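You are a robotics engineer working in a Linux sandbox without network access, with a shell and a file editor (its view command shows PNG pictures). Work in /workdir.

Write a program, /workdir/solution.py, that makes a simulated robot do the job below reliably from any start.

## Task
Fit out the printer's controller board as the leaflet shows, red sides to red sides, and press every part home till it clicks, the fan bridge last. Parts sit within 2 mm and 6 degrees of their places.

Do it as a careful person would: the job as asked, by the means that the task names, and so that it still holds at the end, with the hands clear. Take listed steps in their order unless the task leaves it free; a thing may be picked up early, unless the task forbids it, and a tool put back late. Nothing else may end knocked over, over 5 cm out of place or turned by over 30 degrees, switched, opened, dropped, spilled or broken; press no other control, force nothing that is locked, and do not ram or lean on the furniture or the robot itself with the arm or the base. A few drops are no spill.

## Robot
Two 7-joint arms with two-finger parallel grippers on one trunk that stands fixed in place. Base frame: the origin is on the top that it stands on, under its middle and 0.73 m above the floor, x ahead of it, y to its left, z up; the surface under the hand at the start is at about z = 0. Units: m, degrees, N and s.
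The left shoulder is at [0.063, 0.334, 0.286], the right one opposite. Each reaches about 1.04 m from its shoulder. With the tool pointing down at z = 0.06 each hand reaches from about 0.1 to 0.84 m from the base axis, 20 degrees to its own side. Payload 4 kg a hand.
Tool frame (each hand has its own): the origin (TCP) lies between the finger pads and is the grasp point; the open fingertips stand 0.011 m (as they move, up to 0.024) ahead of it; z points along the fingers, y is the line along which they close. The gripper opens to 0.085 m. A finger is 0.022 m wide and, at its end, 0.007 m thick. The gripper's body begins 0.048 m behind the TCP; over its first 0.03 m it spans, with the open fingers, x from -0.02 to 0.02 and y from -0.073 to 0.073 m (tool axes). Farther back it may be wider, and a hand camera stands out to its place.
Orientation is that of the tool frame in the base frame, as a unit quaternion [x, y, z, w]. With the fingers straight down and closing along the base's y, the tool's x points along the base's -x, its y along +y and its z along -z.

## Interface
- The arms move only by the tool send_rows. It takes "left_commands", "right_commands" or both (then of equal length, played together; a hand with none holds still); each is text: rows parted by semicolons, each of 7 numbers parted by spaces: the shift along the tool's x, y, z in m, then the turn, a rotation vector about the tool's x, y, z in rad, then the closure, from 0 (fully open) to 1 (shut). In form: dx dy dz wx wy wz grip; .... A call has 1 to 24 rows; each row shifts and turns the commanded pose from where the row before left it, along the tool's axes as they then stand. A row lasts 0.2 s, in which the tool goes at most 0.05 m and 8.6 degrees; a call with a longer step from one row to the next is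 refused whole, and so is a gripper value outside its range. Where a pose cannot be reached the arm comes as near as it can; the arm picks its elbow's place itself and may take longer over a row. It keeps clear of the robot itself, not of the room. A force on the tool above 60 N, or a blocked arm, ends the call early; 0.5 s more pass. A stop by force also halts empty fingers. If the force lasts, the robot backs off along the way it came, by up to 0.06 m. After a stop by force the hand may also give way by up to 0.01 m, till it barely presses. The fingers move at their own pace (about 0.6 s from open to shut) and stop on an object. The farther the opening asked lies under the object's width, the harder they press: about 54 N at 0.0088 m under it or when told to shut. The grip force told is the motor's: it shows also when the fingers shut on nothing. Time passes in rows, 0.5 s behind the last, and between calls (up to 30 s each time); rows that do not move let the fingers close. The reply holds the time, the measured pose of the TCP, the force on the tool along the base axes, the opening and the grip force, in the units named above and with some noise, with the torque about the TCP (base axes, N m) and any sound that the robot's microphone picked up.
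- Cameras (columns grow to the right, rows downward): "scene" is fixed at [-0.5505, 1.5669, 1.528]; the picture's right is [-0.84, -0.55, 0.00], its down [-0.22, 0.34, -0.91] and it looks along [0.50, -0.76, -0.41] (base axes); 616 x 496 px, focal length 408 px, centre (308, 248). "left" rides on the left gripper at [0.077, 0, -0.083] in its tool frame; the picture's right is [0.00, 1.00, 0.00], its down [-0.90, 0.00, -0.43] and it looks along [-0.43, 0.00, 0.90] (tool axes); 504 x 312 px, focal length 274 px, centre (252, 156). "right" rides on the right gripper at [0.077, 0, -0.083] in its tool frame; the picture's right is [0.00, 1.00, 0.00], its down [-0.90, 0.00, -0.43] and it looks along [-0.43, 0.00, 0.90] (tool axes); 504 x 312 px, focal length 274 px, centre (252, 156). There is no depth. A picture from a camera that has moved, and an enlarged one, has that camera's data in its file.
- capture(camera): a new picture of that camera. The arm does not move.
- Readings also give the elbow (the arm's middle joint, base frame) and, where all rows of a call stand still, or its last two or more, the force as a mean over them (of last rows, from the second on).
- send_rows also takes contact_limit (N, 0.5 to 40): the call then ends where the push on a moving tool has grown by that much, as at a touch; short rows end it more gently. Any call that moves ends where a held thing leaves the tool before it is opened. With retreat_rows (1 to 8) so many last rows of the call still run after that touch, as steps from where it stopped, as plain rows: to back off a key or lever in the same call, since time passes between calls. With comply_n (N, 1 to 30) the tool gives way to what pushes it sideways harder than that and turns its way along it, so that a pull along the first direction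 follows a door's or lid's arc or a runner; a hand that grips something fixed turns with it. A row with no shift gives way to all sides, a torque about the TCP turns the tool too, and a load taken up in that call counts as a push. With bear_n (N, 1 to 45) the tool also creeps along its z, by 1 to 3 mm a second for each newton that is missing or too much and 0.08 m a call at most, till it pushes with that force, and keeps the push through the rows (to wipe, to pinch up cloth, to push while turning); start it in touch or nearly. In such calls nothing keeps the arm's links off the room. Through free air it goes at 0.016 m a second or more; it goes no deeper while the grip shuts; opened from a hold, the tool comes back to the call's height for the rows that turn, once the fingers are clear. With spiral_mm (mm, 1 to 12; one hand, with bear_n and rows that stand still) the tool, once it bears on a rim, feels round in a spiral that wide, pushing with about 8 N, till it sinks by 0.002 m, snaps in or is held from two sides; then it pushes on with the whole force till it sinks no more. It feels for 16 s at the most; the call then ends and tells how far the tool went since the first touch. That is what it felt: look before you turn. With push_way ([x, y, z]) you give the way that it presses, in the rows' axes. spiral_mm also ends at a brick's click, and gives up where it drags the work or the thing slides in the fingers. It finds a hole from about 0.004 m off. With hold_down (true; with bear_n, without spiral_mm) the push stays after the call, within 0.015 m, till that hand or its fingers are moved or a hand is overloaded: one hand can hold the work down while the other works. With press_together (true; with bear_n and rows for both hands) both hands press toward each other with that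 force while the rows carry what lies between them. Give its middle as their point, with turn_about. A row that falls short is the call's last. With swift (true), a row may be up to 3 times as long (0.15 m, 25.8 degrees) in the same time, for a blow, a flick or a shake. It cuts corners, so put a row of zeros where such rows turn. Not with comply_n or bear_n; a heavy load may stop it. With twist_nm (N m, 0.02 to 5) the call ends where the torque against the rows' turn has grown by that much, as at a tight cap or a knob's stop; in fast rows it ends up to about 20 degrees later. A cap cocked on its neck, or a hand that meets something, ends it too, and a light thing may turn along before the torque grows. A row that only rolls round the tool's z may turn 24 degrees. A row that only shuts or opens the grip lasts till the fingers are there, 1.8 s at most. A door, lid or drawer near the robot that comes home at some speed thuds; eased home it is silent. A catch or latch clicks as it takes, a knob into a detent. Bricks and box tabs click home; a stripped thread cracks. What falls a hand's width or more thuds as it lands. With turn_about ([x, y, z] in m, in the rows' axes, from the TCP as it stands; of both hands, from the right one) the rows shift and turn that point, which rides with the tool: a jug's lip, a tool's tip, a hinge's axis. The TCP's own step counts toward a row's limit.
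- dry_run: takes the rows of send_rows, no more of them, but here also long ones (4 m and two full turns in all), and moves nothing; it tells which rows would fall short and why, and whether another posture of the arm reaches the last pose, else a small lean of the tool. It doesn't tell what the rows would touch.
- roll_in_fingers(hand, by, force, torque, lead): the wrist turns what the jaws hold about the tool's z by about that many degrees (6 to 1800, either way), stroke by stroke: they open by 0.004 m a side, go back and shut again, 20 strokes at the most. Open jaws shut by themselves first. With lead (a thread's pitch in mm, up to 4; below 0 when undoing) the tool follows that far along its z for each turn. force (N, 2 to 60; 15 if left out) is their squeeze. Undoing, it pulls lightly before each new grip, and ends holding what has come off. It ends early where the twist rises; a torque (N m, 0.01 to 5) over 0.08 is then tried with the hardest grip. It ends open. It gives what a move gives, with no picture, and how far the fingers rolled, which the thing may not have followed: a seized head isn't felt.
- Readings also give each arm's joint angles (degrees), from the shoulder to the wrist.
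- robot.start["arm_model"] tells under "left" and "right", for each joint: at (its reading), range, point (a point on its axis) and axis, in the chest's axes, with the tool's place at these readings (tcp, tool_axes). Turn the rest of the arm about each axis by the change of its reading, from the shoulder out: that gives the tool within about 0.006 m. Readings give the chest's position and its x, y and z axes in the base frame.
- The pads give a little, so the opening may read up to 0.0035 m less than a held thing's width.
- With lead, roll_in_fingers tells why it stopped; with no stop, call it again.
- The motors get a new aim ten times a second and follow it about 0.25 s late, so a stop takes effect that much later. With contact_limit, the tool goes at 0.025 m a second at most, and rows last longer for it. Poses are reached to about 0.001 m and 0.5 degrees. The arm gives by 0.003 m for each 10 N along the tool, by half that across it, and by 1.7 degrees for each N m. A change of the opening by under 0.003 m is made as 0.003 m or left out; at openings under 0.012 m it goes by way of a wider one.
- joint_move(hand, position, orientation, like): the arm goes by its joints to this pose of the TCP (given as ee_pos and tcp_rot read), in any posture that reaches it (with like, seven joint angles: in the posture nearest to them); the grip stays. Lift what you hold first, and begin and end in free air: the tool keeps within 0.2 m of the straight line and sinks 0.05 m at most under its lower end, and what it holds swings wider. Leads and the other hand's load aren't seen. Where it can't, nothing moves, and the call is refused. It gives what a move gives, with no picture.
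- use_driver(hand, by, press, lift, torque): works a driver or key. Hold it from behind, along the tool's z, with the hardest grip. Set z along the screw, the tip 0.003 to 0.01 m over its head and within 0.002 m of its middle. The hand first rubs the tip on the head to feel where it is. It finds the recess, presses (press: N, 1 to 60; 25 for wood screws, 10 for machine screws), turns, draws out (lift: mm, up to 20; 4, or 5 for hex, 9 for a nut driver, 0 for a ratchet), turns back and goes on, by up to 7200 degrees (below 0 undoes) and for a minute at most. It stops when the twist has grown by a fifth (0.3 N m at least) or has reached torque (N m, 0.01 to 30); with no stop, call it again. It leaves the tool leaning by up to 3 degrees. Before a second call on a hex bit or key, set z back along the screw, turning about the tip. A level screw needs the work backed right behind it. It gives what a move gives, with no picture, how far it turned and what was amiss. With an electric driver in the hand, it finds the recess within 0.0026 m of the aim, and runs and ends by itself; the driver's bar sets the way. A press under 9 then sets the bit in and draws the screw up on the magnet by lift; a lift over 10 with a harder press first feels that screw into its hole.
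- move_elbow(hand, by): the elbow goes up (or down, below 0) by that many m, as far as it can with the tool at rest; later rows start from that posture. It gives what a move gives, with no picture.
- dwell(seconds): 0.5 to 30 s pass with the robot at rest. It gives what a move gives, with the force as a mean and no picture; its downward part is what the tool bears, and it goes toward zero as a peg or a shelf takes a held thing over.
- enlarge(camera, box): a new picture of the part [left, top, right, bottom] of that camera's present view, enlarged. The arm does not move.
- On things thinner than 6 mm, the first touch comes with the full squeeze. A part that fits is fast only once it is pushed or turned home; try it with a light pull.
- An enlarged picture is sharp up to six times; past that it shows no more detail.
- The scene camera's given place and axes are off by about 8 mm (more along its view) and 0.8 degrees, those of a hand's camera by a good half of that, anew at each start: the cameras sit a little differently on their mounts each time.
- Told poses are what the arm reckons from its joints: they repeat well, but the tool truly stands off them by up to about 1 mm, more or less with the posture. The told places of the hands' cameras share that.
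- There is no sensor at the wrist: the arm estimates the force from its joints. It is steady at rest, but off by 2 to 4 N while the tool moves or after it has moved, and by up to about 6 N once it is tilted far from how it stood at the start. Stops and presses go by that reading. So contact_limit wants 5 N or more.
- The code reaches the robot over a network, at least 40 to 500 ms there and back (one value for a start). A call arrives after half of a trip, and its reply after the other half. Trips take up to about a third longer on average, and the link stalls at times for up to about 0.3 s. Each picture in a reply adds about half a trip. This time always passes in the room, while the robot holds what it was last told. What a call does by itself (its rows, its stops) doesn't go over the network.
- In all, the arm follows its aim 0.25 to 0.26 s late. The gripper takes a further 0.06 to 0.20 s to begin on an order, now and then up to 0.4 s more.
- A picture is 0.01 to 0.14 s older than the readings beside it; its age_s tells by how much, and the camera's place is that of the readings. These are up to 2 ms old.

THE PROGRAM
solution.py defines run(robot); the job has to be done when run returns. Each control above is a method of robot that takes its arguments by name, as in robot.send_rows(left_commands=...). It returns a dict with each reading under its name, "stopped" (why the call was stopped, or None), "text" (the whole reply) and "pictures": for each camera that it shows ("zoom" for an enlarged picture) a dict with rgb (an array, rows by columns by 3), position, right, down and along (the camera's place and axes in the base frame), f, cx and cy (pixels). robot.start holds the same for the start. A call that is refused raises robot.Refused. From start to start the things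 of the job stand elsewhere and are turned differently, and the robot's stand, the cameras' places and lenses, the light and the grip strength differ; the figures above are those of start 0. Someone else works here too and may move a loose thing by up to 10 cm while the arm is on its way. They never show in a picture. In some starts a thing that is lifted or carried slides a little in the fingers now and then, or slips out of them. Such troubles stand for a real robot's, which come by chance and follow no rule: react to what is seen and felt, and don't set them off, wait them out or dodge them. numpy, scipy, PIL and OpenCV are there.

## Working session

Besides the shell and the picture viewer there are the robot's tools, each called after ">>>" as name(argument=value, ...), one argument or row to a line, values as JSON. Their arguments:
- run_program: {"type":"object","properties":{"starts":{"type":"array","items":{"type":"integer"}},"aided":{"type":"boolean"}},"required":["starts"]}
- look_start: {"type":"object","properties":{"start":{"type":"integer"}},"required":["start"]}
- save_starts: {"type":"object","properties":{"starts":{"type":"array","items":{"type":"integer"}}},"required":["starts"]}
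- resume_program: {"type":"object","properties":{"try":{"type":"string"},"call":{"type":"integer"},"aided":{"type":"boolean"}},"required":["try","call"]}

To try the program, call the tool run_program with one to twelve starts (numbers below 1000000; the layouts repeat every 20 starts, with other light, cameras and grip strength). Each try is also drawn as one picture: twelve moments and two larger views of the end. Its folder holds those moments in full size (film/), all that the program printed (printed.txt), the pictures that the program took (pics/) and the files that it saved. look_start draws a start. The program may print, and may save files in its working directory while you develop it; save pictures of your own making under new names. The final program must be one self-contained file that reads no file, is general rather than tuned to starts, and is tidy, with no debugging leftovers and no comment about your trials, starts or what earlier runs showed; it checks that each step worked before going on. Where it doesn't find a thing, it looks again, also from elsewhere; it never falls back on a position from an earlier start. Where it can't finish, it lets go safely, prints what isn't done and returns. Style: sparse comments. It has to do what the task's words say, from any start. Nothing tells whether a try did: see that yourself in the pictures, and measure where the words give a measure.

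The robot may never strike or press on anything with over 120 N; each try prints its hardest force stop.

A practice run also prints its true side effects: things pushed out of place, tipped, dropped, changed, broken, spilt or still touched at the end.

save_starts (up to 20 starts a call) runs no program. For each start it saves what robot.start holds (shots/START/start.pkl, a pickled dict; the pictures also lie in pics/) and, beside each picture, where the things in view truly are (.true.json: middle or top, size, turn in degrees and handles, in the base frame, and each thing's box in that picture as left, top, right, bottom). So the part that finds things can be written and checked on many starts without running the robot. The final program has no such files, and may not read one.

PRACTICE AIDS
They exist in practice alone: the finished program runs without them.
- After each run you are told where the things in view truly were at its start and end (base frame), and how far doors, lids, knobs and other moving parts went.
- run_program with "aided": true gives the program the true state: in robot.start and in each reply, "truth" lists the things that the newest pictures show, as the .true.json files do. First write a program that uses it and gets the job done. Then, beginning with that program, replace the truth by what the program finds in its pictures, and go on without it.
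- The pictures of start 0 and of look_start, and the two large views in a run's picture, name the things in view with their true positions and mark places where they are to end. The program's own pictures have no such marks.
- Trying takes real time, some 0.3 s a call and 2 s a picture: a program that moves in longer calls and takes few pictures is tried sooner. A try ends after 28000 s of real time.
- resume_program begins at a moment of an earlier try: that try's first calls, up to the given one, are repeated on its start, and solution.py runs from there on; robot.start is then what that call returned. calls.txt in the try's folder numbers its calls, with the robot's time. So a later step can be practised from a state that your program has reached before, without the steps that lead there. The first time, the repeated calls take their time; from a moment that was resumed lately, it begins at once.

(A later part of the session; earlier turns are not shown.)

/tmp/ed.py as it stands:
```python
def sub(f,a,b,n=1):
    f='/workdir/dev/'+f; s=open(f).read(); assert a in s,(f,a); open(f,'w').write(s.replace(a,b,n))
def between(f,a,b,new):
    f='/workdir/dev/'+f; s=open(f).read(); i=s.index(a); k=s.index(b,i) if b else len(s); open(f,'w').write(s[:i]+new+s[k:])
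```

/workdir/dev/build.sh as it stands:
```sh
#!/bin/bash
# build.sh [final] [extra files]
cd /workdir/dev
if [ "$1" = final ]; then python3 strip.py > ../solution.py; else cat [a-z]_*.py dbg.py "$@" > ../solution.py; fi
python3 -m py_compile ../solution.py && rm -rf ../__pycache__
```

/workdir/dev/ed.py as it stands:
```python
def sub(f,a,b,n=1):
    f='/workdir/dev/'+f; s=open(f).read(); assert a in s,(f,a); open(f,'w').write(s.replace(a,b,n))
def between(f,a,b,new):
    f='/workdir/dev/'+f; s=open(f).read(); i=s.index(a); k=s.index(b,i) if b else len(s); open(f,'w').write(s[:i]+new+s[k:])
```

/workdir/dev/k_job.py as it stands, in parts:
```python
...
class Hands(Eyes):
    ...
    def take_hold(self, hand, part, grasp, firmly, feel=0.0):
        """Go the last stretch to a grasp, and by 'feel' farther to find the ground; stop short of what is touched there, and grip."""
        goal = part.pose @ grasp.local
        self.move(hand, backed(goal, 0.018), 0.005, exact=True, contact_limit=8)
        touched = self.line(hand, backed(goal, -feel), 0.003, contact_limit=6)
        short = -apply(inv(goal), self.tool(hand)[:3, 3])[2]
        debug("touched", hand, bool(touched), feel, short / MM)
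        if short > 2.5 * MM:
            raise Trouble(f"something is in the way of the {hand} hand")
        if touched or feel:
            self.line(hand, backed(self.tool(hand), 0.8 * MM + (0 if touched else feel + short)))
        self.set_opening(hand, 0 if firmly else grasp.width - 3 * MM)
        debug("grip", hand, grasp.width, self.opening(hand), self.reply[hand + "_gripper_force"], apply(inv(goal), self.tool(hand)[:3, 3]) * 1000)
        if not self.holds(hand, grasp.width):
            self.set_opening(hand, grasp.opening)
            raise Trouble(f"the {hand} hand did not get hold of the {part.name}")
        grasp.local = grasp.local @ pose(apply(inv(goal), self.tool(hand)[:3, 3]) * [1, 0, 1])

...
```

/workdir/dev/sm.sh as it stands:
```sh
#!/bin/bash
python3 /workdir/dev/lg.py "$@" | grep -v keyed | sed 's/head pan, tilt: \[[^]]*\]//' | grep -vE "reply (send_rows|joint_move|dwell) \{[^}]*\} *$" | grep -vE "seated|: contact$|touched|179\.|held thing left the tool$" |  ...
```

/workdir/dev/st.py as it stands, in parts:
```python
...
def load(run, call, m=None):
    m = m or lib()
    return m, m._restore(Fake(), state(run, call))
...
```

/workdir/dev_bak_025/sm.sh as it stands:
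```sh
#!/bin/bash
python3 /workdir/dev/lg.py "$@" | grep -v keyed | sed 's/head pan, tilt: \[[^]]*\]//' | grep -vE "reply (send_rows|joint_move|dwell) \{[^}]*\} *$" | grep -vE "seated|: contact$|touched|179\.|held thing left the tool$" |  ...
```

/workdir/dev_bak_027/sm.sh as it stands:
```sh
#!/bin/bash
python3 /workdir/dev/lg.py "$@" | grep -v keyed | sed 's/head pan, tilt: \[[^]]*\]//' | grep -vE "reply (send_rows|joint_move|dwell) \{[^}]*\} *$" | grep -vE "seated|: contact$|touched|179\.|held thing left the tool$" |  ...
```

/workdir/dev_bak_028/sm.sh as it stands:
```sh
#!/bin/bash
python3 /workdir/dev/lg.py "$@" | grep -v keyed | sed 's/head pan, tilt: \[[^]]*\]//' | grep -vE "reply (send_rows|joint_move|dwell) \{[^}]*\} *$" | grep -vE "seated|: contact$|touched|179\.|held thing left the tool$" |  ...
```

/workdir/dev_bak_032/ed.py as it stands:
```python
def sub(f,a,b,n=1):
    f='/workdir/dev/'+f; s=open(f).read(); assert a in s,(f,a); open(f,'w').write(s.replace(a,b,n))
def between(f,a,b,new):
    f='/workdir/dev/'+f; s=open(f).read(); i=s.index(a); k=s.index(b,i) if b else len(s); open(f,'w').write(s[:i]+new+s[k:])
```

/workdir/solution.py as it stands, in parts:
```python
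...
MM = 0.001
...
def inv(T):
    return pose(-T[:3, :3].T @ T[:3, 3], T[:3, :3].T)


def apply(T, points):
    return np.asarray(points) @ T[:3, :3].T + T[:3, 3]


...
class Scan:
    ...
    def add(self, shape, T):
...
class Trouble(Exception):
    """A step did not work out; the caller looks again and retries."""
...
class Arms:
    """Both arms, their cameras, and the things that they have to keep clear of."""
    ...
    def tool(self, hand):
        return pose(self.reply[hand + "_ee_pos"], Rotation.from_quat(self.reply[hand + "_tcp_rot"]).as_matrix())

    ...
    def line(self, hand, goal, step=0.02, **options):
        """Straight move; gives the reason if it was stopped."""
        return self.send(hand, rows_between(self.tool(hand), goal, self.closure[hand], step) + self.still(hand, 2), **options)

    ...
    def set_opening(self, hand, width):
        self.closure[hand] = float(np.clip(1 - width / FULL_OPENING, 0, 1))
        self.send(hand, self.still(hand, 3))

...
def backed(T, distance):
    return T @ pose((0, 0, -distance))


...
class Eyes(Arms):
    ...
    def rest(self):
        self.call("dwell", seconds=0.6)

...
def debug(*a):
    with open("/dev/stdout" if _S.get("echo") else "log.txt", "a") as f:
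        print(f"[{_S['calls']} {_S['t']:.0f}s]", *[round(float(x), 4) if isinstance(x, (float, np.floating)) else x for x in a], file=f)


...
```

```bash
cd /workdir; cat > /tmp/tq.py <<'EOF'
import pickle,sys,numpy as np
np.set_printoptions(precision=1,suppress=True,linewidth=200)
run,lo,hi,h=sys.argv[1],int(sys.argv[2]),int(sys.argv[3]),sys.argv[4]
f=open(f'/workdir/runs/{run}/states.pkl','rb')
while True:
    try: n,s=pickle.load(f)
    except EOFError: break
    if lo<=n<=hi:
        r=s['reply']; print(n,r['time_s'],np.array(r[h+'_ee_pos'])*1000,r[h+'_joint angles'],r[h+'_elbow'])
EOF
python3 /tmp/tq.py 032_start21 205 214 right; python3 /tmp/tq.py 032_start21 415 423 right; cat dev/c_arm.py; grep -h "touched" runs/032*/log.txt runs/028*/log.txt runs/027*/log.txt | awk '$5=="False" && $6==0 {print $7}' | sort -g | tail -12 | tr '\n' ' '
```

```text
205 435.4 [139.5  58.9 131.9] [64.8, 29.5, -5.8, 105.2, -11.6, 52.9, -116.0] [0.153, -0.1452, 0.6519]
206 437.5 [ 65.5 231.4  86.8] [85.7, 40.4, 0.5, 93.6, -12.9, 35.2, -139.5] [0.086, -0.058, 0.606]
207 439.6 [ 63.9 235.5  62.7] [85.7, 43.1, 0.1, 93.7, -13.5, 32.3, -138.8] [0.087, -0.0439, 0.5928]
208 439.6 [ 63.9 235.5  62.7] [85.7, 43.1, 0.1, 93.7, -13.5, 32.3, -138.8] [0.087, -0.0439, 0.5928]
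209 441.9 [ 60.8 240.8  45.9] [86.0, 45.2, 0.0, 93.2, -13.8, 30.7, -138.7] [0.0858, -0.0319, 0.5821]
210 443.1 [ 61.7 240.1  46.1] [85.9, 45.2, 0.0, 93.3, -13.9, 30.6, -138.6] [0.0869, -0.033, 0.5819]
211 444.4 [ 60.6 240.4  45.1] [86.3, 45.2, 0.2, 93.7, -13.8, 29.8, -138.7] [0.085, -0.033, 0.5831]
212 445.7 [ 61.5 240.1  45.1] [86.1, 45.3, 0.2, 93.4, -14.0, 30.4, -139.0] [0.086, -0.0319, 0.5819]
213 448.0 [ 60.  242.4  34.1] [86.0, 46.6, -0.1, 93.2, -14.2, 29.3, -138.4] [0.0859, -0.0248, 0.575]
214 449.6 [ 65.9 231.4  87.1] [86.1, 40.3, 1.1, 93.7, -13.7, 35.1, -138.8] [0.0839, -0.0591, 0.607]
415 865.6 [ 64.9 230.6  87.3] [86.7, 40.1, 1.4, 94.1, -13.1, 34.8, -139.9] [0.0808, -0.059, 0.6069]
416 867.7 [ 63.  236.1  62.7] [86.5, 43.1, 0.9, 93.7, -13.5, 32.2, -138.9] [0.083, -0.0429, 0.5929]
417 867.7 [ 63.  236.1  62.7] [86.5, 43.1, 0.9, 93.7, -13.5, 32.2, -138.9] [0.083, -0.0429, 0.5929]
418 870.0 [ 61.  239.9  45.6] [87.1, 45.0, 1.1, 93.9, -14.0, 29.8, -139.2] [0.08, -0.0331, 0.5831]
419 871.3 [ 61.1 240.   45.7] [86.1, 45.1, 0.2, 93.6, -14.2, 30.2, -138.1] [0.086, -0.0331, 0.583]
420 872.5 [ 60.4 240.8  45.4] [86.8, 45.1, 0.8, 93.7, -14.1, 30.0, -138.9] [0.082, -0.0322, 0.583]
421 873.8 [ 61.1 240.2  45.4] [86.7, 45.1, 0.8, 93.8, -14.1, 29.9, -138.8] [0.082, -0.033, 0.5832]
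422 876.3 [ 59.5 242.6  30.9] [86.6, 46.9, 0.4, 93.5, -14.3, 28.5, -138.1] [0.0829, -0.024, 0.573]
423 878.0 [ 65.2 231.2  87.2] [87.0, 40.2, 2.0, 94.0, -13.9, 34.8, -139.0] [0.08, -0.059, 0.6069]
# ---------------------------------------------------------------- arm and gripper geometry

HANDS = ("left", "right")
OTHER = {"left": "right", "right": "left"}
SIDE = {"left": 1.0, "right": -1.0}
JOINT_SIGN = {"left": np.array([-1.0, 1, 1, 1, 1, 1, 1]), "right": np.array([1.0, 1, -1, 1, -1, 1, -1])}
LINKS = np.array([[0, 5.4, 128.3], [0, 6.4, 210.4], [0, -6.4, 210.4], [0, -6.4, 208.4], [0, -0.2, 106], [0, 0, 167.4], [0, 0, 142.1]]) * MM
JOINT_MAX = np.radians([175, 126, 175, 145, 175, 117, 175])
JOINT_MIN = np.radians([-175, -126, -175, 2, -175, -117, -175])
JOINT_COST = np.array([1, 1, 0.8, 1, 0.4, 0.4, 0.25])
UPPER_ARM, FOREARM, HAND_LENGTH = 0.4208, 0.3144, 0.3095
FULL_OPENING = 0.0851
DOWN = np.diag([-1.0, 1.0, -1.0])
CAMERA = pose((0.077, 0, -0.083), turn((0, 1, 0), -25.55) @ turn(UP, 90))


def axis_turns(a, k):
    i, j = (k + 1) % 3, (k + 2) % 3
    R = np.zeros(a.shape + (3, 3))
    R[..., i, i] = R[..., j, j] = np.cos(a)
    R[..., j, i], R[..., i, j], R[..., k, k] = np.sin(a), -np.sin(a), 1
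    return R


def forward(hand, q):
    """Joint places (the last one is the TCP) and tool axes for rows of joint angles."""
    q = np.atleast_2d(q) * JOINT_SIGN[hand]
    places, R = [np.tile([0.06, 0.33 * SIDE[hand], 0.1575], (len(q), 1))], np.eye(3)
    for i in range(7):
        R = R @ axis_turns(q[:, i], 1 if i % 2 else 2)
        places.append(places[-1] + R @ (LINKS[i] * [1, SIDE[hand], 1]))
    return np.stack(places, 1), R * [-1, -1, 1]


BRANCHES = list(itertools.product(np.radians([0, -15, 15, -30, 30, -50, 50, -70, 70]), (1, -1), (1, -1)))
SWIVEL, SHOULDER_FLIP, WRIST_FLIP = np.array(BRANCHES).T


def postures(hand, T):
    """Joint angles for a fixed set of elbow swivels and branches, with each one's room to the joint ends."""
    R, aim = T[:3, :3], np.tile(T[:3, 3], (len(SWIVEL), 1))
    for _ in range(3):
        reach = aim - HAND_LENGTH * R[:, 2] - [0.06, 0.33 * SIDE[hand], 0.2858]
        length = np.clip(np.linalg.norm(reach, axis=1), 0.15, 0.733)[:, None]
        u = unit(reach)
        v = unit(UP - u[:, 2:] * u)
        ahead = (length ** 2 + UPPER_ARM ** 2 - FOREARM ** 2) / (2 * length)
        elbow = ahead * u + np.sqrt(UPPER_ARM ** 2 - ahead ** 2) * (np.cos(SWIVEL)[:, None] * v + np.sin(SWIVEL)[:, None] * np.cross(u, v))
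        q1, q2 = np.arctan2(SHOULDER_FLIP * elbow[:, 1], SHOULDER_FLIP * elbow[:, 0]), SHOULDER_FLIP * np.arccos(elbow[:, 2] / UPPER_ARM)
        M = axis_turns(q1, 2) @ axis_turns(q2, 1)
        fore = unit(np.einsum("nji,nj->ni", M, length * u - elbow))
        q3, q4 = np.arctan2(fore[:, 1], fore[:, 0]), np.arccos(fore[:, 2])
        W = (M @ axis_turns(q3, 2) @ axis_turns(q4, 1)).transpose(0, 2, 1) @ (R * [-1, -1, 1])
        s = WRIST_FLIP
        q = np.stack([q1, q2, q3, q4, np.arctan2(s * W[:, 1, 2], s * W[:, 0, 2]), s * np.arccos(np.clip(W[:, 2, 2], -1, 1)),
                      np.arctan2(s * W[:, 2, 1], -s * W[:, 2, 0])], 1) * JOINT_SIGN[hand]
        miss = T[:3, 3] - forward(hand, q)[0][:, -1]
        aim = aim + miss
    room = np.minimum(q - JOINT_MIN, JOINT_MAX - q)
    room[:, 3] = np.minimum(2 * (JOINT_MAX[3] - q[:, 3]), q[:, 3] - np.radians(12))
    room[:, 5] = np.minimum(room[:, 5], np.abs(q[:, 5]))
    return q, np.where(np.linalg.norm(miss, axis=1) < 0.003, np.degrees(room.min(1)), -1)


def pinned(hand, q, points):
    """Joint angles near the given rows that have the TCP at the given points."""
    for _ in range(6):
        tcp = forward(hand, q)[0][:, -1]
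        slopes = np.stack([forward(hand, q + MM * axis)[0][:, -1] - tcp for axis in np.eye(7)], 2) / MM
        step = (np.linalg.pinv(slopes) @ (points - tcp)[..., None])[..., 0]
        q = np.clip(q + step.clip(-0.3, 0.3), JOINT_MIN + 0.15, JOINT_MAX - 0.1)
    return q


def tip_reach(opening):
    """How far the fingertips stand ahead of the TCP."""
    return np.sqrt(0.0571 ** 2 - (opening / 2 - 0.0049) ** 2) - 0.0325


def hand_balls(opening):
    """Balls (x, y, z, radius) that cover the gripper behind its pads, its camera and the wrist."""
    w, tip = opening / 2, tip_reach(opening)
    knuckle = 0.052 + 0.2 * w
    half = [(0, w + 0.014, tip - 0.036, 0.014), (0, (w + 0.016 + knuckle) / 2, tip / 2 - 0.055, 0.016), (0, knuckle, -0.066, 0.015),
            (0, 0.025, -0.07, 0.028), (0.055, 0.025, -0.165, 0.024)]
    middle = [(0, 0, -0.105, 0.04), (0, 0, -0.14, 0.044), (0.08, 0, -0.098, 0.025), (0.05, 0, -0.11, 0.02)]
    return np.array(half + [(x, -y, z, r) for x, y, z, r in half] + middle)


def finger_shape(opening):
    w, tip = opening / 2 / MM, tip_reach(opening) / MM
    half = [(-11, 11, w, w + 7, tip - 37.5, tip), (-7, 7, w + 7, w + 14, tip - 50, tip - 7), (-19, 19, w + 2, w + 30, -55, tip - 38)]
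    boxes = [("any", *b, 0) for b in half] + [("any", x0, x1, -y1, -y0, z0, z1, 0) for x0, x1, y0, y1, z0, z1 in half]
    return Shape(boxes + [("any", -22, 22, -70, 70, -140, -48, 0)])


def chain(a, b, count, radius):
    t = np.linspace(0, 1, count)[:, None]
    P = np.asarray(a, float)[..., None, :] * (1 - t) + np.asarray(b, float)[..., None, :] * t
    return np.concatenate([P, np.full(P.shape[:-1] + (1,), radius)], -1)


def arm_balls(hand, q, extra):
    """Balls of upper arm (first 7), forearm (next 6), wrist (next 3) and of what rides on the tool, for rows of joint angles."""
    P, R = forward(hand, q)
    held = np.concatenate([P[:, -1:] + extra[:, :3] @ R.transpose(0, 2, 1), np.broadcast_to(extra[:, 3:], (len(P), len(extra), 1))], 2)
    links = chain(P[:, 1], P[:, 3], 7, 0.052), chain(P[:, 3], P[:, 5], 6, 0.048), chain(P[:, 5], P[:, 6], 4, 0.044)[:, 1:]
    return np.concatenate([*links, held], 1)


TRUNK = np.r_[chain((0, 0, 0.01), (0, 0, 0.06), 3, 0.046), chain((0.06, 0, 0.105), (-0.07, 0, 0.105), 7, 0.029),
              chain((0, 0, 0.14), (-0.15, 0, 0.77), 24, 0.03), [(-0.11, 0, 0.83, 0.08)]]
COLUMNS = np.concatenate([chain((0.06, y, 0.01), (0.06, y, 0.29), 9, 0.051) for y in (0.33, -0.33)])
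SELF_GAP = 0.009
PARKED = np.radians([-50, 12, 0, 92, 0, 76, 0])
PARKED_BALLS = {hand: arm_balls(hand, PARKED, hand_balls(FULL_OPENING))[0] for hand in HANDS}


def ball_gap(a, b):
    return (np.linalg.norm(a[..., :, None, :3] - b[..., None, :, :3], axis=-1) - a[..., :, None, 3] - b[..., None, :, 3]).min((-1, -2))


def view_pose(target, distance, azimuth=0.0, lean=0.0, roll=0.0):
    """Tool pose whose camera looks at a point from above, leaning toward an azimuth."""
    tilt = turn(turn(UP, azimuth) @ [0, 1, 0], lean)
    axes = tilt @ turn(UP, roll) @ np.array([[0.0, 1, 0], [1, 0, 0], [0, 0, -1]])
    return pose(np.asarray(target) + distance * tilt[:, 2], axes) @ inv(CAMERA)
0.9749 0.9908 0.9994 1.0021 1.0067 1.0349 1.0928 1.1004 2.4622 3.2524 3.4763 6.3338 
```

```bash
cd /workdir/dev; python3 - <<'EOF'
from ed import *
sub('k_job.py','''        touched = self.line(hand, backed(goal, -feel), 0.003, contact_limit=6)
        short = -apply(inv(goal), self.tool(hand)[:3, 3])[2]
        debug("touched", hand, bool(touched), feel, short / MM)
''','''        for _ in range(3):
            touched = self.line(hand, backed(goal, -feel), 0.003, contact_limit=6)
            short = -apply(inv(goal), self.tool(hand)[:3, 3])[2]
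            debug("touched", hand, bool(touched), feel, short / MM)
            if touched or short < 1.2 * MM:
                break
''')
EOF
cat > stress.txt <<'EOF'

_swing = Arms.swing
_dropped = set()
def _clumsy(self, hand, q, goal=None, splits=4):
    ok = _swing(self, hand, q, goal, splits)
    if ok and self.held[hand] and len(self.done) not in _dropped and np.random.random() < 0.3:
        _dropped.add(len(self.done))
        part, grasp = self.held[hand]
        debug("DROP", part.name, part.middle)
        self.set_opening(hand, grasp.width + 0.012)
        self.rest()
        raise Trouble("dropped on purpose")
    return ok
Arms.swing = _clumsy
EOF
cd ..; dev/build.sh stress.txt; tail -5 solution.py
```

```text
        self.set_opening(hand, grasp.width + 0.012)
        self.rest()
        raise Trouble("dropped on purpose")
    return ok
Arms.swing = _clumsy
```

>>> run_program(
  starts=[40,43,46,55],
)

```text
start 40: the program ran to its end; ended at 4769 s after 2763 calls; force stops 0; side effects: none; picture: runs/033_start40/film.png
truly, at the start (base frame, m): blue motor driver middle [0.319, 0.285, 0.007], turned -169.0 degrees; red fuse middle [0.329, 0.118, 0.01], turned 119.0 degrees; grey relay middle [0.308, 0.061, 0.008], turned -91.0 degrees; fan bridge middle [0.384, 0.122, 0.022], turned -88.0 degrees; controller leaflet middle [0.529, 0.175, 0.133], turned -90.0 degrees; fuse holder middle [0.285, -0.015, 0.008], turned -90.0 degrees; driver holder middle [0.289, 0.38, 0.008], turned -92.0 degrees
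truly, at the end (base frame, m): blue motor driver middle [0.286, 0.161, 0.025], turned -90.0 degrees; blue motor driver middle [0.286, 0.217, 0.025], turned -90.0 degrees; blue motor driver middle [0.286, 0.189, 0.025], turned -90.0 degrees; gold motor driver middle [0.286, 0.133, 0.025], turned -90.0 degrees; red fuse middle [0.246, 0.233, 0.024], turned -90.0 degrees; blue fuse middle [0.224, 0.233, 0.024], turned -90.0 degrees; grey relay middle [0.232, 0.195, 0.029], turned -90.0 degrees; green terminal plug middle [0.226, 0.157, 0.025], turned -90.0 degrees; memory stick middle [0.232, 0.119, 0.032], turned -90.0 degrees; fan bridge middle [0.286, 0.175, 0.033], turned -90.0 degrees; red scrap tray middle [0.3, -0.595, 0.012], turned -90.0 degrees; feed knob middle [0.28, -0.405, 0.087], turned -90.0 degrees; extruder cover middle [0.28, -0.405, 0.072], turned -90.0 degrees; black thumb nut middle [0.28, -0.366, 0.083], turned -90.0 degrees; extruder leaflet middle [0.529, -0.405, 0.133], turned -90.0 degrees; driver holder middle [0.289, 0.38, 0.008], turned -92.0 degrees
All parts are fitted.

start 43: the program ran to its end; ended at 7852 s after 3287 calls; force stops 0; side effects: none; picture: runs/033_start43/film.png
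truly, at the start (base frame, m): blue motor driver middle [0.111, -0.056, 0.007], turned -135.0 degrees; blue motor driver middle [0.153, 0.152, 0.007], turned -102.0 degrees; blue motor driver middle [0.375, -0.146, 0.007], turned -77.0 degrees; gold motor driver middle [0.196, 0.247, 0.007], turned -50.0 degrees; red fuse middle [0.159, 0.108, 0.002], turned -162.0 degrees; blue fuse middle [0.212, -0.002, 0.014], turned 98.0 degrees; grey relay middle [0.049, -0.174, 0.008], turned -72.0 degrees; green terminal plug middle [0.18, -0.131, 0.007], turned 11.0 degrees; memory stick middle [0.34, 0.165, 0.028], turned -90.0 degrees; fan bridge middle [0.363, 0.023, 0.022], turned -82.0 degrees; controller leaflet middle [0.529, -0.025, 0.133], turned -90.0 degrees; driver holder middle [0.285, 0.165, 0.008], turned -90.0 degrees; fuse holder middle [0.285, -0.215, 0.008], turned -90.0 degrees; gearbox leaflet middle [0.731, -0.005, 0.133], turned 90.0 degrees; extruder leaflet middle [0.528, -0.605, 0.133], turned -90.0 degrees; new drive gear middle [0.25, -0.455, 0.01], turned -90.0 degrees
truly, at the end (base frame, m): blue motor driver middle [0.286, 0.017, 0.025], turned -90.0 degrees; red fuse middle [0.246, 0.033, 0.024], turned 90.0 degrees; blue fuse middle [0.224, 0.033, 0.024], turned 90.0 degrees; grey relay middle [0.232, -0.005, 0.029], turned -90.0 degrees; green terminal plug middle [0.226, -0.043, 0.025], turned 90.0 degrees; memory stick middle [0.232, -0.081, 0.032], turned -90.0 degrees; fan bridge middle [0.286, -0.025, 0.033], turned -90.0 degrees; feed knob middle [0.28, -0.605, 0.087], turned -90.0 degrees; black thumb nut middle [0.28, -0.566, 0.083], turned -90.0 degrees; extruder cover middle [0.28, -0.605, 0.072], turned -90.0 degrees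; extruder leaflet middle [0.528, -0.605, 0.133], turned -90.0 degrees; red scrap tray middle [0.3, -0.795, 0.012], turned -90.0 degrees; new drive gear middle [0.25, -0.455, 0.01], turned -90.0 degrees
All parts are fitted.

start 46: the program ran to its end; ended at 5585 s after 2392 calls; force stops 0; side effects: none; picture: runs/033_start46/film.png
truly, at the start (base frame, m): fan bridge middle [0.337, 0.117, 0.022], turned 103.0 degrees; controller leaflet middle [0.501, 0.045, 0.133], turned -87.0 degrees; fuse holder middle [0.285, -0.115, 0.008], turned -90.0 degrees; driver holder middle [0.285, 0.265, 0.008], turned -90.0 degrees; gearbox leaflet middle [0.731, 0.095, 0.133], turned 90.0 degrees
truly, at the end (base frame, m): blue motor driver middle [0.286, 0.117, 0.025], turned -90.0 degrees; blue motor driver middle [0.286, 0.089, 0.025], turned -90.0 degrees; blue motor driver middle [0.286, 0.061, 0.025], turned -90.0 degrees; gold motor driver middle [0.286, 0.033, 0.025], turned -90.0 degrees; blue fuse middle [0.224, 0.133, 0.024], turned -90.0 degrees; grey relay middle [0.232, 0.096, 0.029], turned -90.0 degrees; green terminal plug middle [0.226, 0.057, 0.025], turned 90.0 degrees; memory stick middle [0.232, 0.019, 0.032], turned 90.0 degrees; fan bridge middle [0.286, 0.075, 0.033], turned -90.0 degrees; feed knob middle [0.28, -0.505, 0.087], turned -90.0 degrees; extruder cover middle [0.28, -0.505, 0.072], turned -90.0 degrees; black thumb nut middle [0.28, -0.466, 0.083], turned -90.0 degrees; red scrap tray middle [0.3, -0.695, 0.012], turned -90.0 degrees; extruder leaflet middle [0.529, -0.505, 0.133], turned -90.0 degrees; new drive gear middle [0.25, -0.355, 0.01], turned -90.0 degrees
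All parts are fitted.

start 55: the program ran to its end; ended at 4671 s after 2712 calls; force stops 0; side effects: none; picture: runs/033_start55/film.png
truly, at the start (base frame, m): blue motor driver middle [0.402, 0.321, 0.007], turned 14.0 degrees; gold motor driver middle [0.38, 0.083, 0.007], turned 29.0 degrees; fan bridge middle [0.38, 0.175, 0.022], turned -90.0 degrees; fuse holder middle [0.285, -0.015, 0.008], turned -90.0 degrees; controller leaflet middle [0.515, 0.214, 0.133], turned -89.0 degrees; driver holder middle [0.213, 0.386, 0.008], turned -106.0 degrees; gearbox leaflet middle [0.731, 0.195, 0.133], turned 90.0 degrees
truly, at the end (base frame, m): blue motor driver middle [0.286, 0.217, 0.025], turned -90.0 degrees; blue motor driver middle [0.286, 0.161, 0.025], turned -90.0 degrees; blue motor driver middle [0.286, 0.189, 0.025], turned -90.0 degrees; gold motor driver middle [0.286, 0.133, 0.025], turned -90.0 degrees; blue fuse middle [0.224, 0.233, 0.024], turned 90.0 degrees; grey relay middle [0.232, 0.195, 0.029], turned -91.0 degrees; green terminal plug middle [0.226, 0.157, 0.025], turned -91.0 degrees; memory stick middle [0.232, 0.119, 0.032], turned -90.0 degrees; fan bridge middle [0.286, 0.175, 0.033], turned 90.0 degrees; red scrap tray middle [0.3, -0.595, 0.012], turned -90.0 degrees; feed knob middle [0.28, -0.405, 0.087], turned -90.0 degrees; extruder cover middle [0.28, -0.405, 0.072], turned -90.0 degrees; black thumb nut middle [0.28, -0.366, 0.083], turned -90.0 degrees; extruder leaflet middle [0.529, -0.405, 0.133], turned -90.0 degrees; driver holder middle [0.213, 0.386, 0.008], turned -106.0 degrees
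All parts are fitted.
```

```bash
cd /workdir; for s in 40 43 46 55; do echo == $s; grep -E "TROUBLE|BUG|DROP|drag|pushed|no click" runs/033_start$s/log.txt | grep -v "on purpose" | cut -c1-150; done
```

```text
== 40
[170 312s] DROP blue driver [0.291 0.122 0.174]
[281 473s] TROUBLE the right hand was stopped: stopped in row 4 (right hand): the held thing left the tool; the commanded pose is now the measured one
[379 615s] TROUBLE the blue driver has moved
[705 1017s] DROP blue driver [0.25  0.082 0.093]
[993 1560s] DROP gold driver [0.138 0.455 0.089]
[1194 1912s] DROP red fuse [0.322 0.052 0.096]
[1431 2330s] DROP blue fuse [ 0.243 -0.149  0.096]
[1572 2580s] TROUBLE the right arm was stopped: stopped (right hand): the held thing left the tool; the commanded pose is now the measured one
[1813 2990s] TROUBLE the left arm was stopped: stopped (left hand): the held thing left the tool; the commanded pose is now the measured one
[2017 3366s] DROP relay [ 0.335 -0.099  0.104]
[2246 3784s] DROP plug [0.226 0.158 0.093]
[2369 4032s] no click [ 0.735  0.004  4.163  0.107  1.377 -0.014]
[2427 4132s] DROP stick [0.232 0.119 0.102]
[2522 4329s] TROUBLE the left hand fell short
== 43
[140 342s] DROP blue driver [0.316 0.169 0.116]
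[360 835s] DROP blue driver [ 0.349 -0.102  0.109]
[561 1296s] TROUBLE the right arm was stopped: stopped (right hand): the held thing left the tool; the commanded pose is now the measured one
[654 1549s] DROP blue driver [0.337 0.174 0.14 ]
[794 1920s] TROUBLE the right arm was stopped: stopped (right hand): the held thing left the tool; the commanded pose is now the measured one
[972 2354s] DROP gold driver [0.257 0.208 0.099]
[1183 2856s] DROP red fuse [0.324 0.044 0.159]
[1408 3435s] TROUBLE the right hand did not get hold of the blue fuse
[1410 3447s] DROP blue fuse [ 0.14  -0.212  0.069]
[1705 4095s] DROP relay [ 0.117 -0.035  0.144]
[1794 4359s] TROUBLE the relay is not where it was
[2078 4899s] TROUBLE the left arm was stopped: stopped (left hand): the held thing left the tool; the commanded pose is now the measured one
[2159 5138s] TROUBLE the left arm was stopped: stopped (left hand): the held thing left the tool; the commanded pose is now the measured one
[2270 5426s] DROP plug [ 0.214 -0.144  0.095]
[2437 5781s] TROUBLE the right arm was stopped: stopped (right hand): the held thing left the tool; the commanded pose is now the measured one
[2604 6199s] DROP stick [ 0.232 -0.082  0.103]
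[2668 6413s] TROUBLE the right arm was stopped: stopped (right hand): the held thing left the tool; the commanded pose is now the measured one
[2934 7076s] TROUBLE no bridge is to be seen
[3076 7475s] DROP bridge [0.206 0.085 0.115]
== 46
[139 327s] DROP bridge [0.127 0.155 0.122]
[377 838s] DROP blue driver [ 0.216 -0.002  0.096]
[599 1328s] DROP blue driver [0.143 0.071 0.09 ]
[791 1724s] DROP gold driver [0.27  0.172 0.099]
[1057 2312s] DROP red fuse [ 0.319 -0.032  0.091]
[1156 2555s] TROUBLE the left hand did not get hold of the red fuse
[1309 2871s] DROP blue fuse [0.135 0.09  0.084]
[1434 3147s] TROUBLE the left arm was stopped: stopped (left hand): the held thing left the tool; the commanded pose is now the measured one
[1514 3348s] TROUBLE the blue fuse cannot be got at
[1520 3397s] TROUBLE the blue fuse cannot be got at
[1526 3445s] TROUBLE the blue fuse cannot be got at
[1532 3494s] TROUBLE the blue fuse cannot be got at
[1611 3708s] drag blue fuse left [0.233 0.103 0.041] 54.8991 [-0.04  0.    0.  ]
[1646 3827s] TROUBLE the blue fuse is not where it was
[1744 4056s] TROUBLE the blue fuse cannot be got at
[1750 4101s] TROUBLE the blue fuse cannot be got at
[2022 4729s] DROP plug [ 0.215 -0.054  0.102]
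[2268 5274s] DROP bridge [0.286 0.075 0.132]
== 55
[142 277s] DROP blue driver [0.302 0.281 0.09 ]
[328 614s] DROP blue driver [0.344 0.332 0.075]
[672 1068s] TROUBLE no blue driver is to be seen
[837 1309s] TROUBLE no blue driver is to be seen
[937 1529s] DROP bridge [ 0.219 -0.142  0.122]
[1223 1954s] TROUBLE the left arm cannot make way
[1250 2011s] DROP gold driver [ 0.263 -0.107  0.1  ]
[1469 2417s] DROP red fuse [0.215 0.04  0.09 ]
[1661 2788s] DROP blue fuse [ 0.135 -0.067  0.084]
[1876 3176s] DROP relay [ 0.313 -0.099  0.095]
[1939 3287s] TROUBLE no relay is to be seen
[2308 3919s] DROP plug [ 0.359 -0.029  0.109]
[2475 4241s] DROP stick [0.232 0.119 0.103]
```

```bash
cd /workdir; F='holder [0-9]|press|register|spot'; W=230 dev/sm.sh 033_start46 1300 2020 | grep -vE "$F"; echo; W=230 dev/sm.sh 033_start55 320 1260 | grep -vE "$F";  W=230 dev/sm.sh 033_start55 1870 2200 | grep -vE "$F"; echo;  W=230 dev/sm.sh 033_start43 2660 3100 | grep -vE "$F"; echo;  W=230 dev/sm.sh 033_start40 2420 2700 | grep -vE "$F"
```

```text
1309 DROP blue fuse [0.135 0.09 0.084]
1311 TROUBLE dropped on purpose
1342 bridge 0.6807 [0.205 0.337 0.022] 0.6634
1386 #82 survey bridge[206,337,22] plug[166,-47,7] relay[285,-219,8] stick[341,265,27] blue f[152,145,2]
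1392 plan blue fuse [0.151 0.145 0.002] 10.0 right 0.0182 0.0272 3.3363 True
1430 #87 held blue fuse 0.6 change [-0.2 0.1 -0.5 0.2 0.2 0.1]
1462 bridge 0.6803 [0.205 0.337 0.022] 0.6699
1508 #88 survey bridge[206,337,22] plug[166,-48,7] relay[286,-219,8] stick[341,265,27] blue f[234,126,14]
1514 #89 inspect blue fuse 0.7 change [ 15.4 0.9 0.8 98.5 8.2 -149.6]
1514 TROUBLE the blue fuse cannot be got at
1520 #90 inspect blue fuse 0.6 change [ 12.0 1.1 9.9 4.4 -73.4 0.7]
1520 TROUBLE the blue fuse cannot be got at
1526 #91 inspect blue fuse 0.7 change [-12.9 -0.7 9.2 -3.6 73.4 -1.4]
1526 TROUBLE the blue fuse cannot be got at
1532 #92 inspect blue fuse 0.6 change [ 12.4 1.1 9.9 3.3 -74.1 1.3]
1532 TROUBLE the blue fuse cannot be got at
1561 bridge 0.6721 [0.205 0.339 0.022] 0.6552
1605 #93 survey bridge[205,337,22] plug[166,-48,7] relay[286,-219,7] stick[341,265,26] blue f[234,126,13]
1611 #94 inspect blue fuse 0.7 change [ 1.5 0.5 -4.0 -14.0 4.1 -176.8]
1611 drag blue fuse left [0.233 0.103 0.041] 54.8991 [-0.04 0. 0. ]
1646 #95 inspect blue fuse 0.4 change [-2.0 1.8 -3.2 -0.5 -5.0 3.5]
1646 TROUBLE the blue fuse is not where it was
1676 bridge 0.6876 [0.205 0.339 0.022] 0.6755
1738 #96 survey bridge[205,337,22] plug[166,-47,8] relay[285,-219,9] stick[341,265,27] blue f[233,136,12]
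1744 #97 inspect blue fuse 0.7 change [-3.9 -1.9 -4.5 -5.2 6.4 0.7 ]
1744 TROUBLE the blue fuse cannot be got at
1750 TROUBLE the blue fuse cannot be got at
1779 bridge 0.6809 [0.205 0.337 0.022] 0.6653
1815 #99 survey bridge[205,337,22] plug[166,-48,7] relay[286,-219,8] stick[341,264,26] blue f[233,132,26]
1821 #100 inspect blue fuse 0.8 change [ -5.8 0.2 11.6 -169.7 2.0 -56.9]
1821 plan blue fuse [0.233 0.136 0.022] 7.7 right 0.0182 0.0242 15.1131 True
1909 plan relay [ 0.285 -0.219 0.008] 3.7 left 0.022 0.031 0.1539 True
2006 plan plug [ 0.165 -0.047 0.007] 3.7 right 0.021 0.03 0.318 True

328 DROP blue driver [0.344 0.332 0.075]
330 TROUBLE dropped on purpose
360 bridge 0.6202 [0.381 0.175 0.022] 0.5206
411 #17 survey bridge[381,176,22] plug[148,211,7] relay[139,263,8] red fu[153,-25,2] blue f[105,-56,3] stick[266,372,27] blue d[349,321,8] gold d[381,82,7]
421 plan blue driver [0.349 0.321 0.007] 5.0 left 0.0203 0.0293 13.5524 True
562 bridge 0.6515 [0.381 0.175 0.022] 0.6253
672 #26 survey bridge[380,175,21] plug[148,211,7] relay[139,263,7] stick[266,372,27] red fu[153,-24,1] blue f[105,-56,1] gold d[380,83,6]
672 TROUBLE no blue driver is to be seen
734 bridge 0.5934 [0.381 0.175 0.022] 0.5686
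734 bridge 0.5934 [0.281 0.143 0.022] 0.2595
734 bridge 0.5934 [0.263 0.173 0.022] 0.2365
734 bridge 0.5934 [0.372 0.178 0.026] 0.259
734 bridge 0.5934 [0.443 0.145 0.05 ] 0.2824
734 bridge 0.5934 [0.062 0.42 0.031] 0.0496
837 #27 survey bridge[380,176,21] plug[148,211,7] relay[139,263,8] red fu[153,-24,3] blue f[105,-55,3] stick[266,371,27] gold d[381,83,8]
837 TROUBLE no blue driver is to be seen
869 bridge 0.5521 [0.381 0.175 0.022] 0.4885
869 bridge 0.5521 [0.285 0.133 0.022] 0.2496
869 bridge 0.5521 [0.285 0.159 0.022] 0.2602
869 bridge 0.5521 [0.371 0.186 0.033] 0.4014
869 bridge 0.5521 [0.05 0.421 0.026] 0.0678
869 bridge 0.5521 [0.423 0.141 0.05 ] 0.1993
917 #28 survey bridge[383,176,22] plug[148,211,7] relay[139,263,8] red fu[153,-24,2] blue f[105,-56,2] stick[266,372,26] gold d[381,83,7]
923 #29 inspect bridge 0.7 change [-0.2 4.4 -0.2 6.3 -0.1 0.1]
923 aside bridge [0.381 0.175 0.022] 0.2593 right 0.04 0.049 0.4046
937 DROP bridge [ 0.219 -0.142 0.122]
938  reply send_rows {} heard: thud
939 TROUBLE dropped on purpose
1014 bridge 0.7398 [ 0.223 -0.143 0.022] 0.7064
1131 #32 survey bridge[223,-144,21] plug[147,211,6] relay[139,263,7] blue f[104,-56,1] stick[266,372,27] red fu[153,-24,1] gold d[381,83,7] blue d[287,238,24]
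1142 plan blue driver [0.287 0.238 0.023] 7.1 left 0.0151 0.0241 36.2914 True
1222  reply send_rows {'contact_limit': 10} stopped in row 3 (left hand): contact (hand on the other arm)
1223 TROUBLE the left arm cannot make way
1233 plan gold driver [0.38 0.083 0.007] 5.0 right 0.0203 0.0293 13.375 True
1250 DROP gold driver [ 0.263 -0.107 0.1 ]
1252 TROUBLE dropped on purpose
1876 DROP relay [ 0.313 -0.099 0.095]
1878 TROUBLE dropped on purpose
1911 bridge 0.7152 [ 0.223 -0.143 0.022] 0.7034
1939 #85 survey bridge[224,-143,21] plug[147,211,6] stick[266,372,27]
1939 TROUBLE no relay is to be seen
1968 bridge 0.7117 [ 0.223 -0.143 0.022] 0.7032
2000 #86 survey bridge[224,-143,21] plug[147,211,7] stick[266,372,27]
2006 aside bridge [ 0.224 -0.144 0.021] 0.3738 left 0.04 0.049 0.1561
2016 #88 pick bridge 0.6 change [ 0.2 -0.1 -0.1 -0.0 -0.0 -0.0]
2025 #89 held bridge 0.5 change [-0.0 -0.2 -0.0 -0.4 -0.2 -0.0]
2026 lay bridge left [ 0.141 -0.125 0.022]
2091 bridge 0.6998 [ 0.141 -0.125 0.022] 0.6702
2182 #90 survey bridge[142,-126,20] plug[148,211,7] stick[266,372,27] relay[243,-21,15]
2188 plan relay [ 0.243 -0.02 0.016] 3.9 left 0.0159 0.0249 0.6478 True

2698 bridge 0.295 [ 0.283 -0.018 0.022] 0.2575
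2698 bridge 0.295 [ 0.285 -0.068 0.022] 0.2288
2698 bridge 0.295 [ 0.285 -0.044 0.022] 0.2496
2698 bridge 0.396 [0.113 0.107 0.025] 0.3093
2698 bridge 0.396 [ 0.43 -0.154 0.046] 0.1819
2698 bridge 0.396 [0.041 0.024 0.025] 0.0988
2715 #147 survey stick[312,105,7]
2721 #148 inspect stick 0.6 change [-0.9 2.2 -1.0 8.7 0.7 -1.9]
2721 aside stick [0.311 0.106 0.007] 0.4975 right 0.0159 0.0249 4.9797
2735 lay stick right [0.168 0.134 0.005]
2747 #151 inspect stick 0.8 change [ 0.2 -0.9 -0.0 -0.9 0.1 178.6]
2747 plan stick [0.168 0.134 0.004] 3.9 right 0.0159 0.0249 1.4466 True
2761 #153 held stick 0.6 change [-0.3 0.3 0.2 -4.4 0. -0.0]
2899 bridge 0.2389 [0.257 0.03 0.022] 0.2142
2899 bridge 0.2389 [0.227 0.038 0.022] 0.2255
2899 bridge 0.2469 [ 0.283 -0.014 0.022] 0.2217
2899 bridge 0.4183 [0.122 0.099 0.024] 0.3068
2899 bridge 0.4183 [0.035 0.036 0.028] 0.1124
2899 bridge 0.4183 [ 0.446 -0.11 0.052] 0.2499
2934 #159 survey 
2934 TROUBLE no bridge is to be seen
2989 bridge 0.228 [0.257 0.034 0.022] 0.2146
2989 bridge 0.2292 [0.221 0.036 0.022] 0.2091
2989 bridge 0.2705 [ 0.271 -0.034 0.022] 0.2353
2989 bridge 0.6477 [0.115 0.099 0.03 ] 0.6402
3055 #160 survey bridge[114,99,19]
3061 plan bridge [0.114 0.099 0.019] 5.4 right 0.033 0.042 8.1647 True
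3076 DROP bridge [0.206 0.085 0.115]
3078 TROUBLE dropped on purpose

2427 DROP stick [0.232 0.119 0.102]
2429 TROUBLE dropped on purpose
2460 bridge 0.6767 [0.385 0.123 0.022] 0.6528
2496 #129 survey bridge[383,123,21] stick[232,133,29]
2502 #130 inspect stick 0.8 change [ 12.7 0.1 9.0 61.7 -0.0 -168.4]
2502 plan stick [0.232 0.133 0.033] 6.4 left 0.0074 0.0134 42.9522 True
2522 TROUBLE the left hand fell short
2525 lay stick left [ 0.118 -0.065 0.008]
2563 bridge 0.6745 [0.385 0.123 0.022] 0.6473
2594 #132 survey bridge[383,123,21] stick[119,-65,9]
2600 plan stick [ 0.119 -0.066 0.007] 3.5 right 0.0074 0.0164 1.4791 True
2613 #135 held stick 0.6 change [-0.1 -0.1 -0.3 0.0 0.2 0.1]
2673  reply send_rows {} left hand out of reach, approached as far as the arm can: row 2 (row 2: the arm would meet the other arm; short by 0.01 m and 0.0 degrees)
2687 plan bridge [0.384 0.123 0.021] 0.3 right 0.04 0.049 0.1333 False
```

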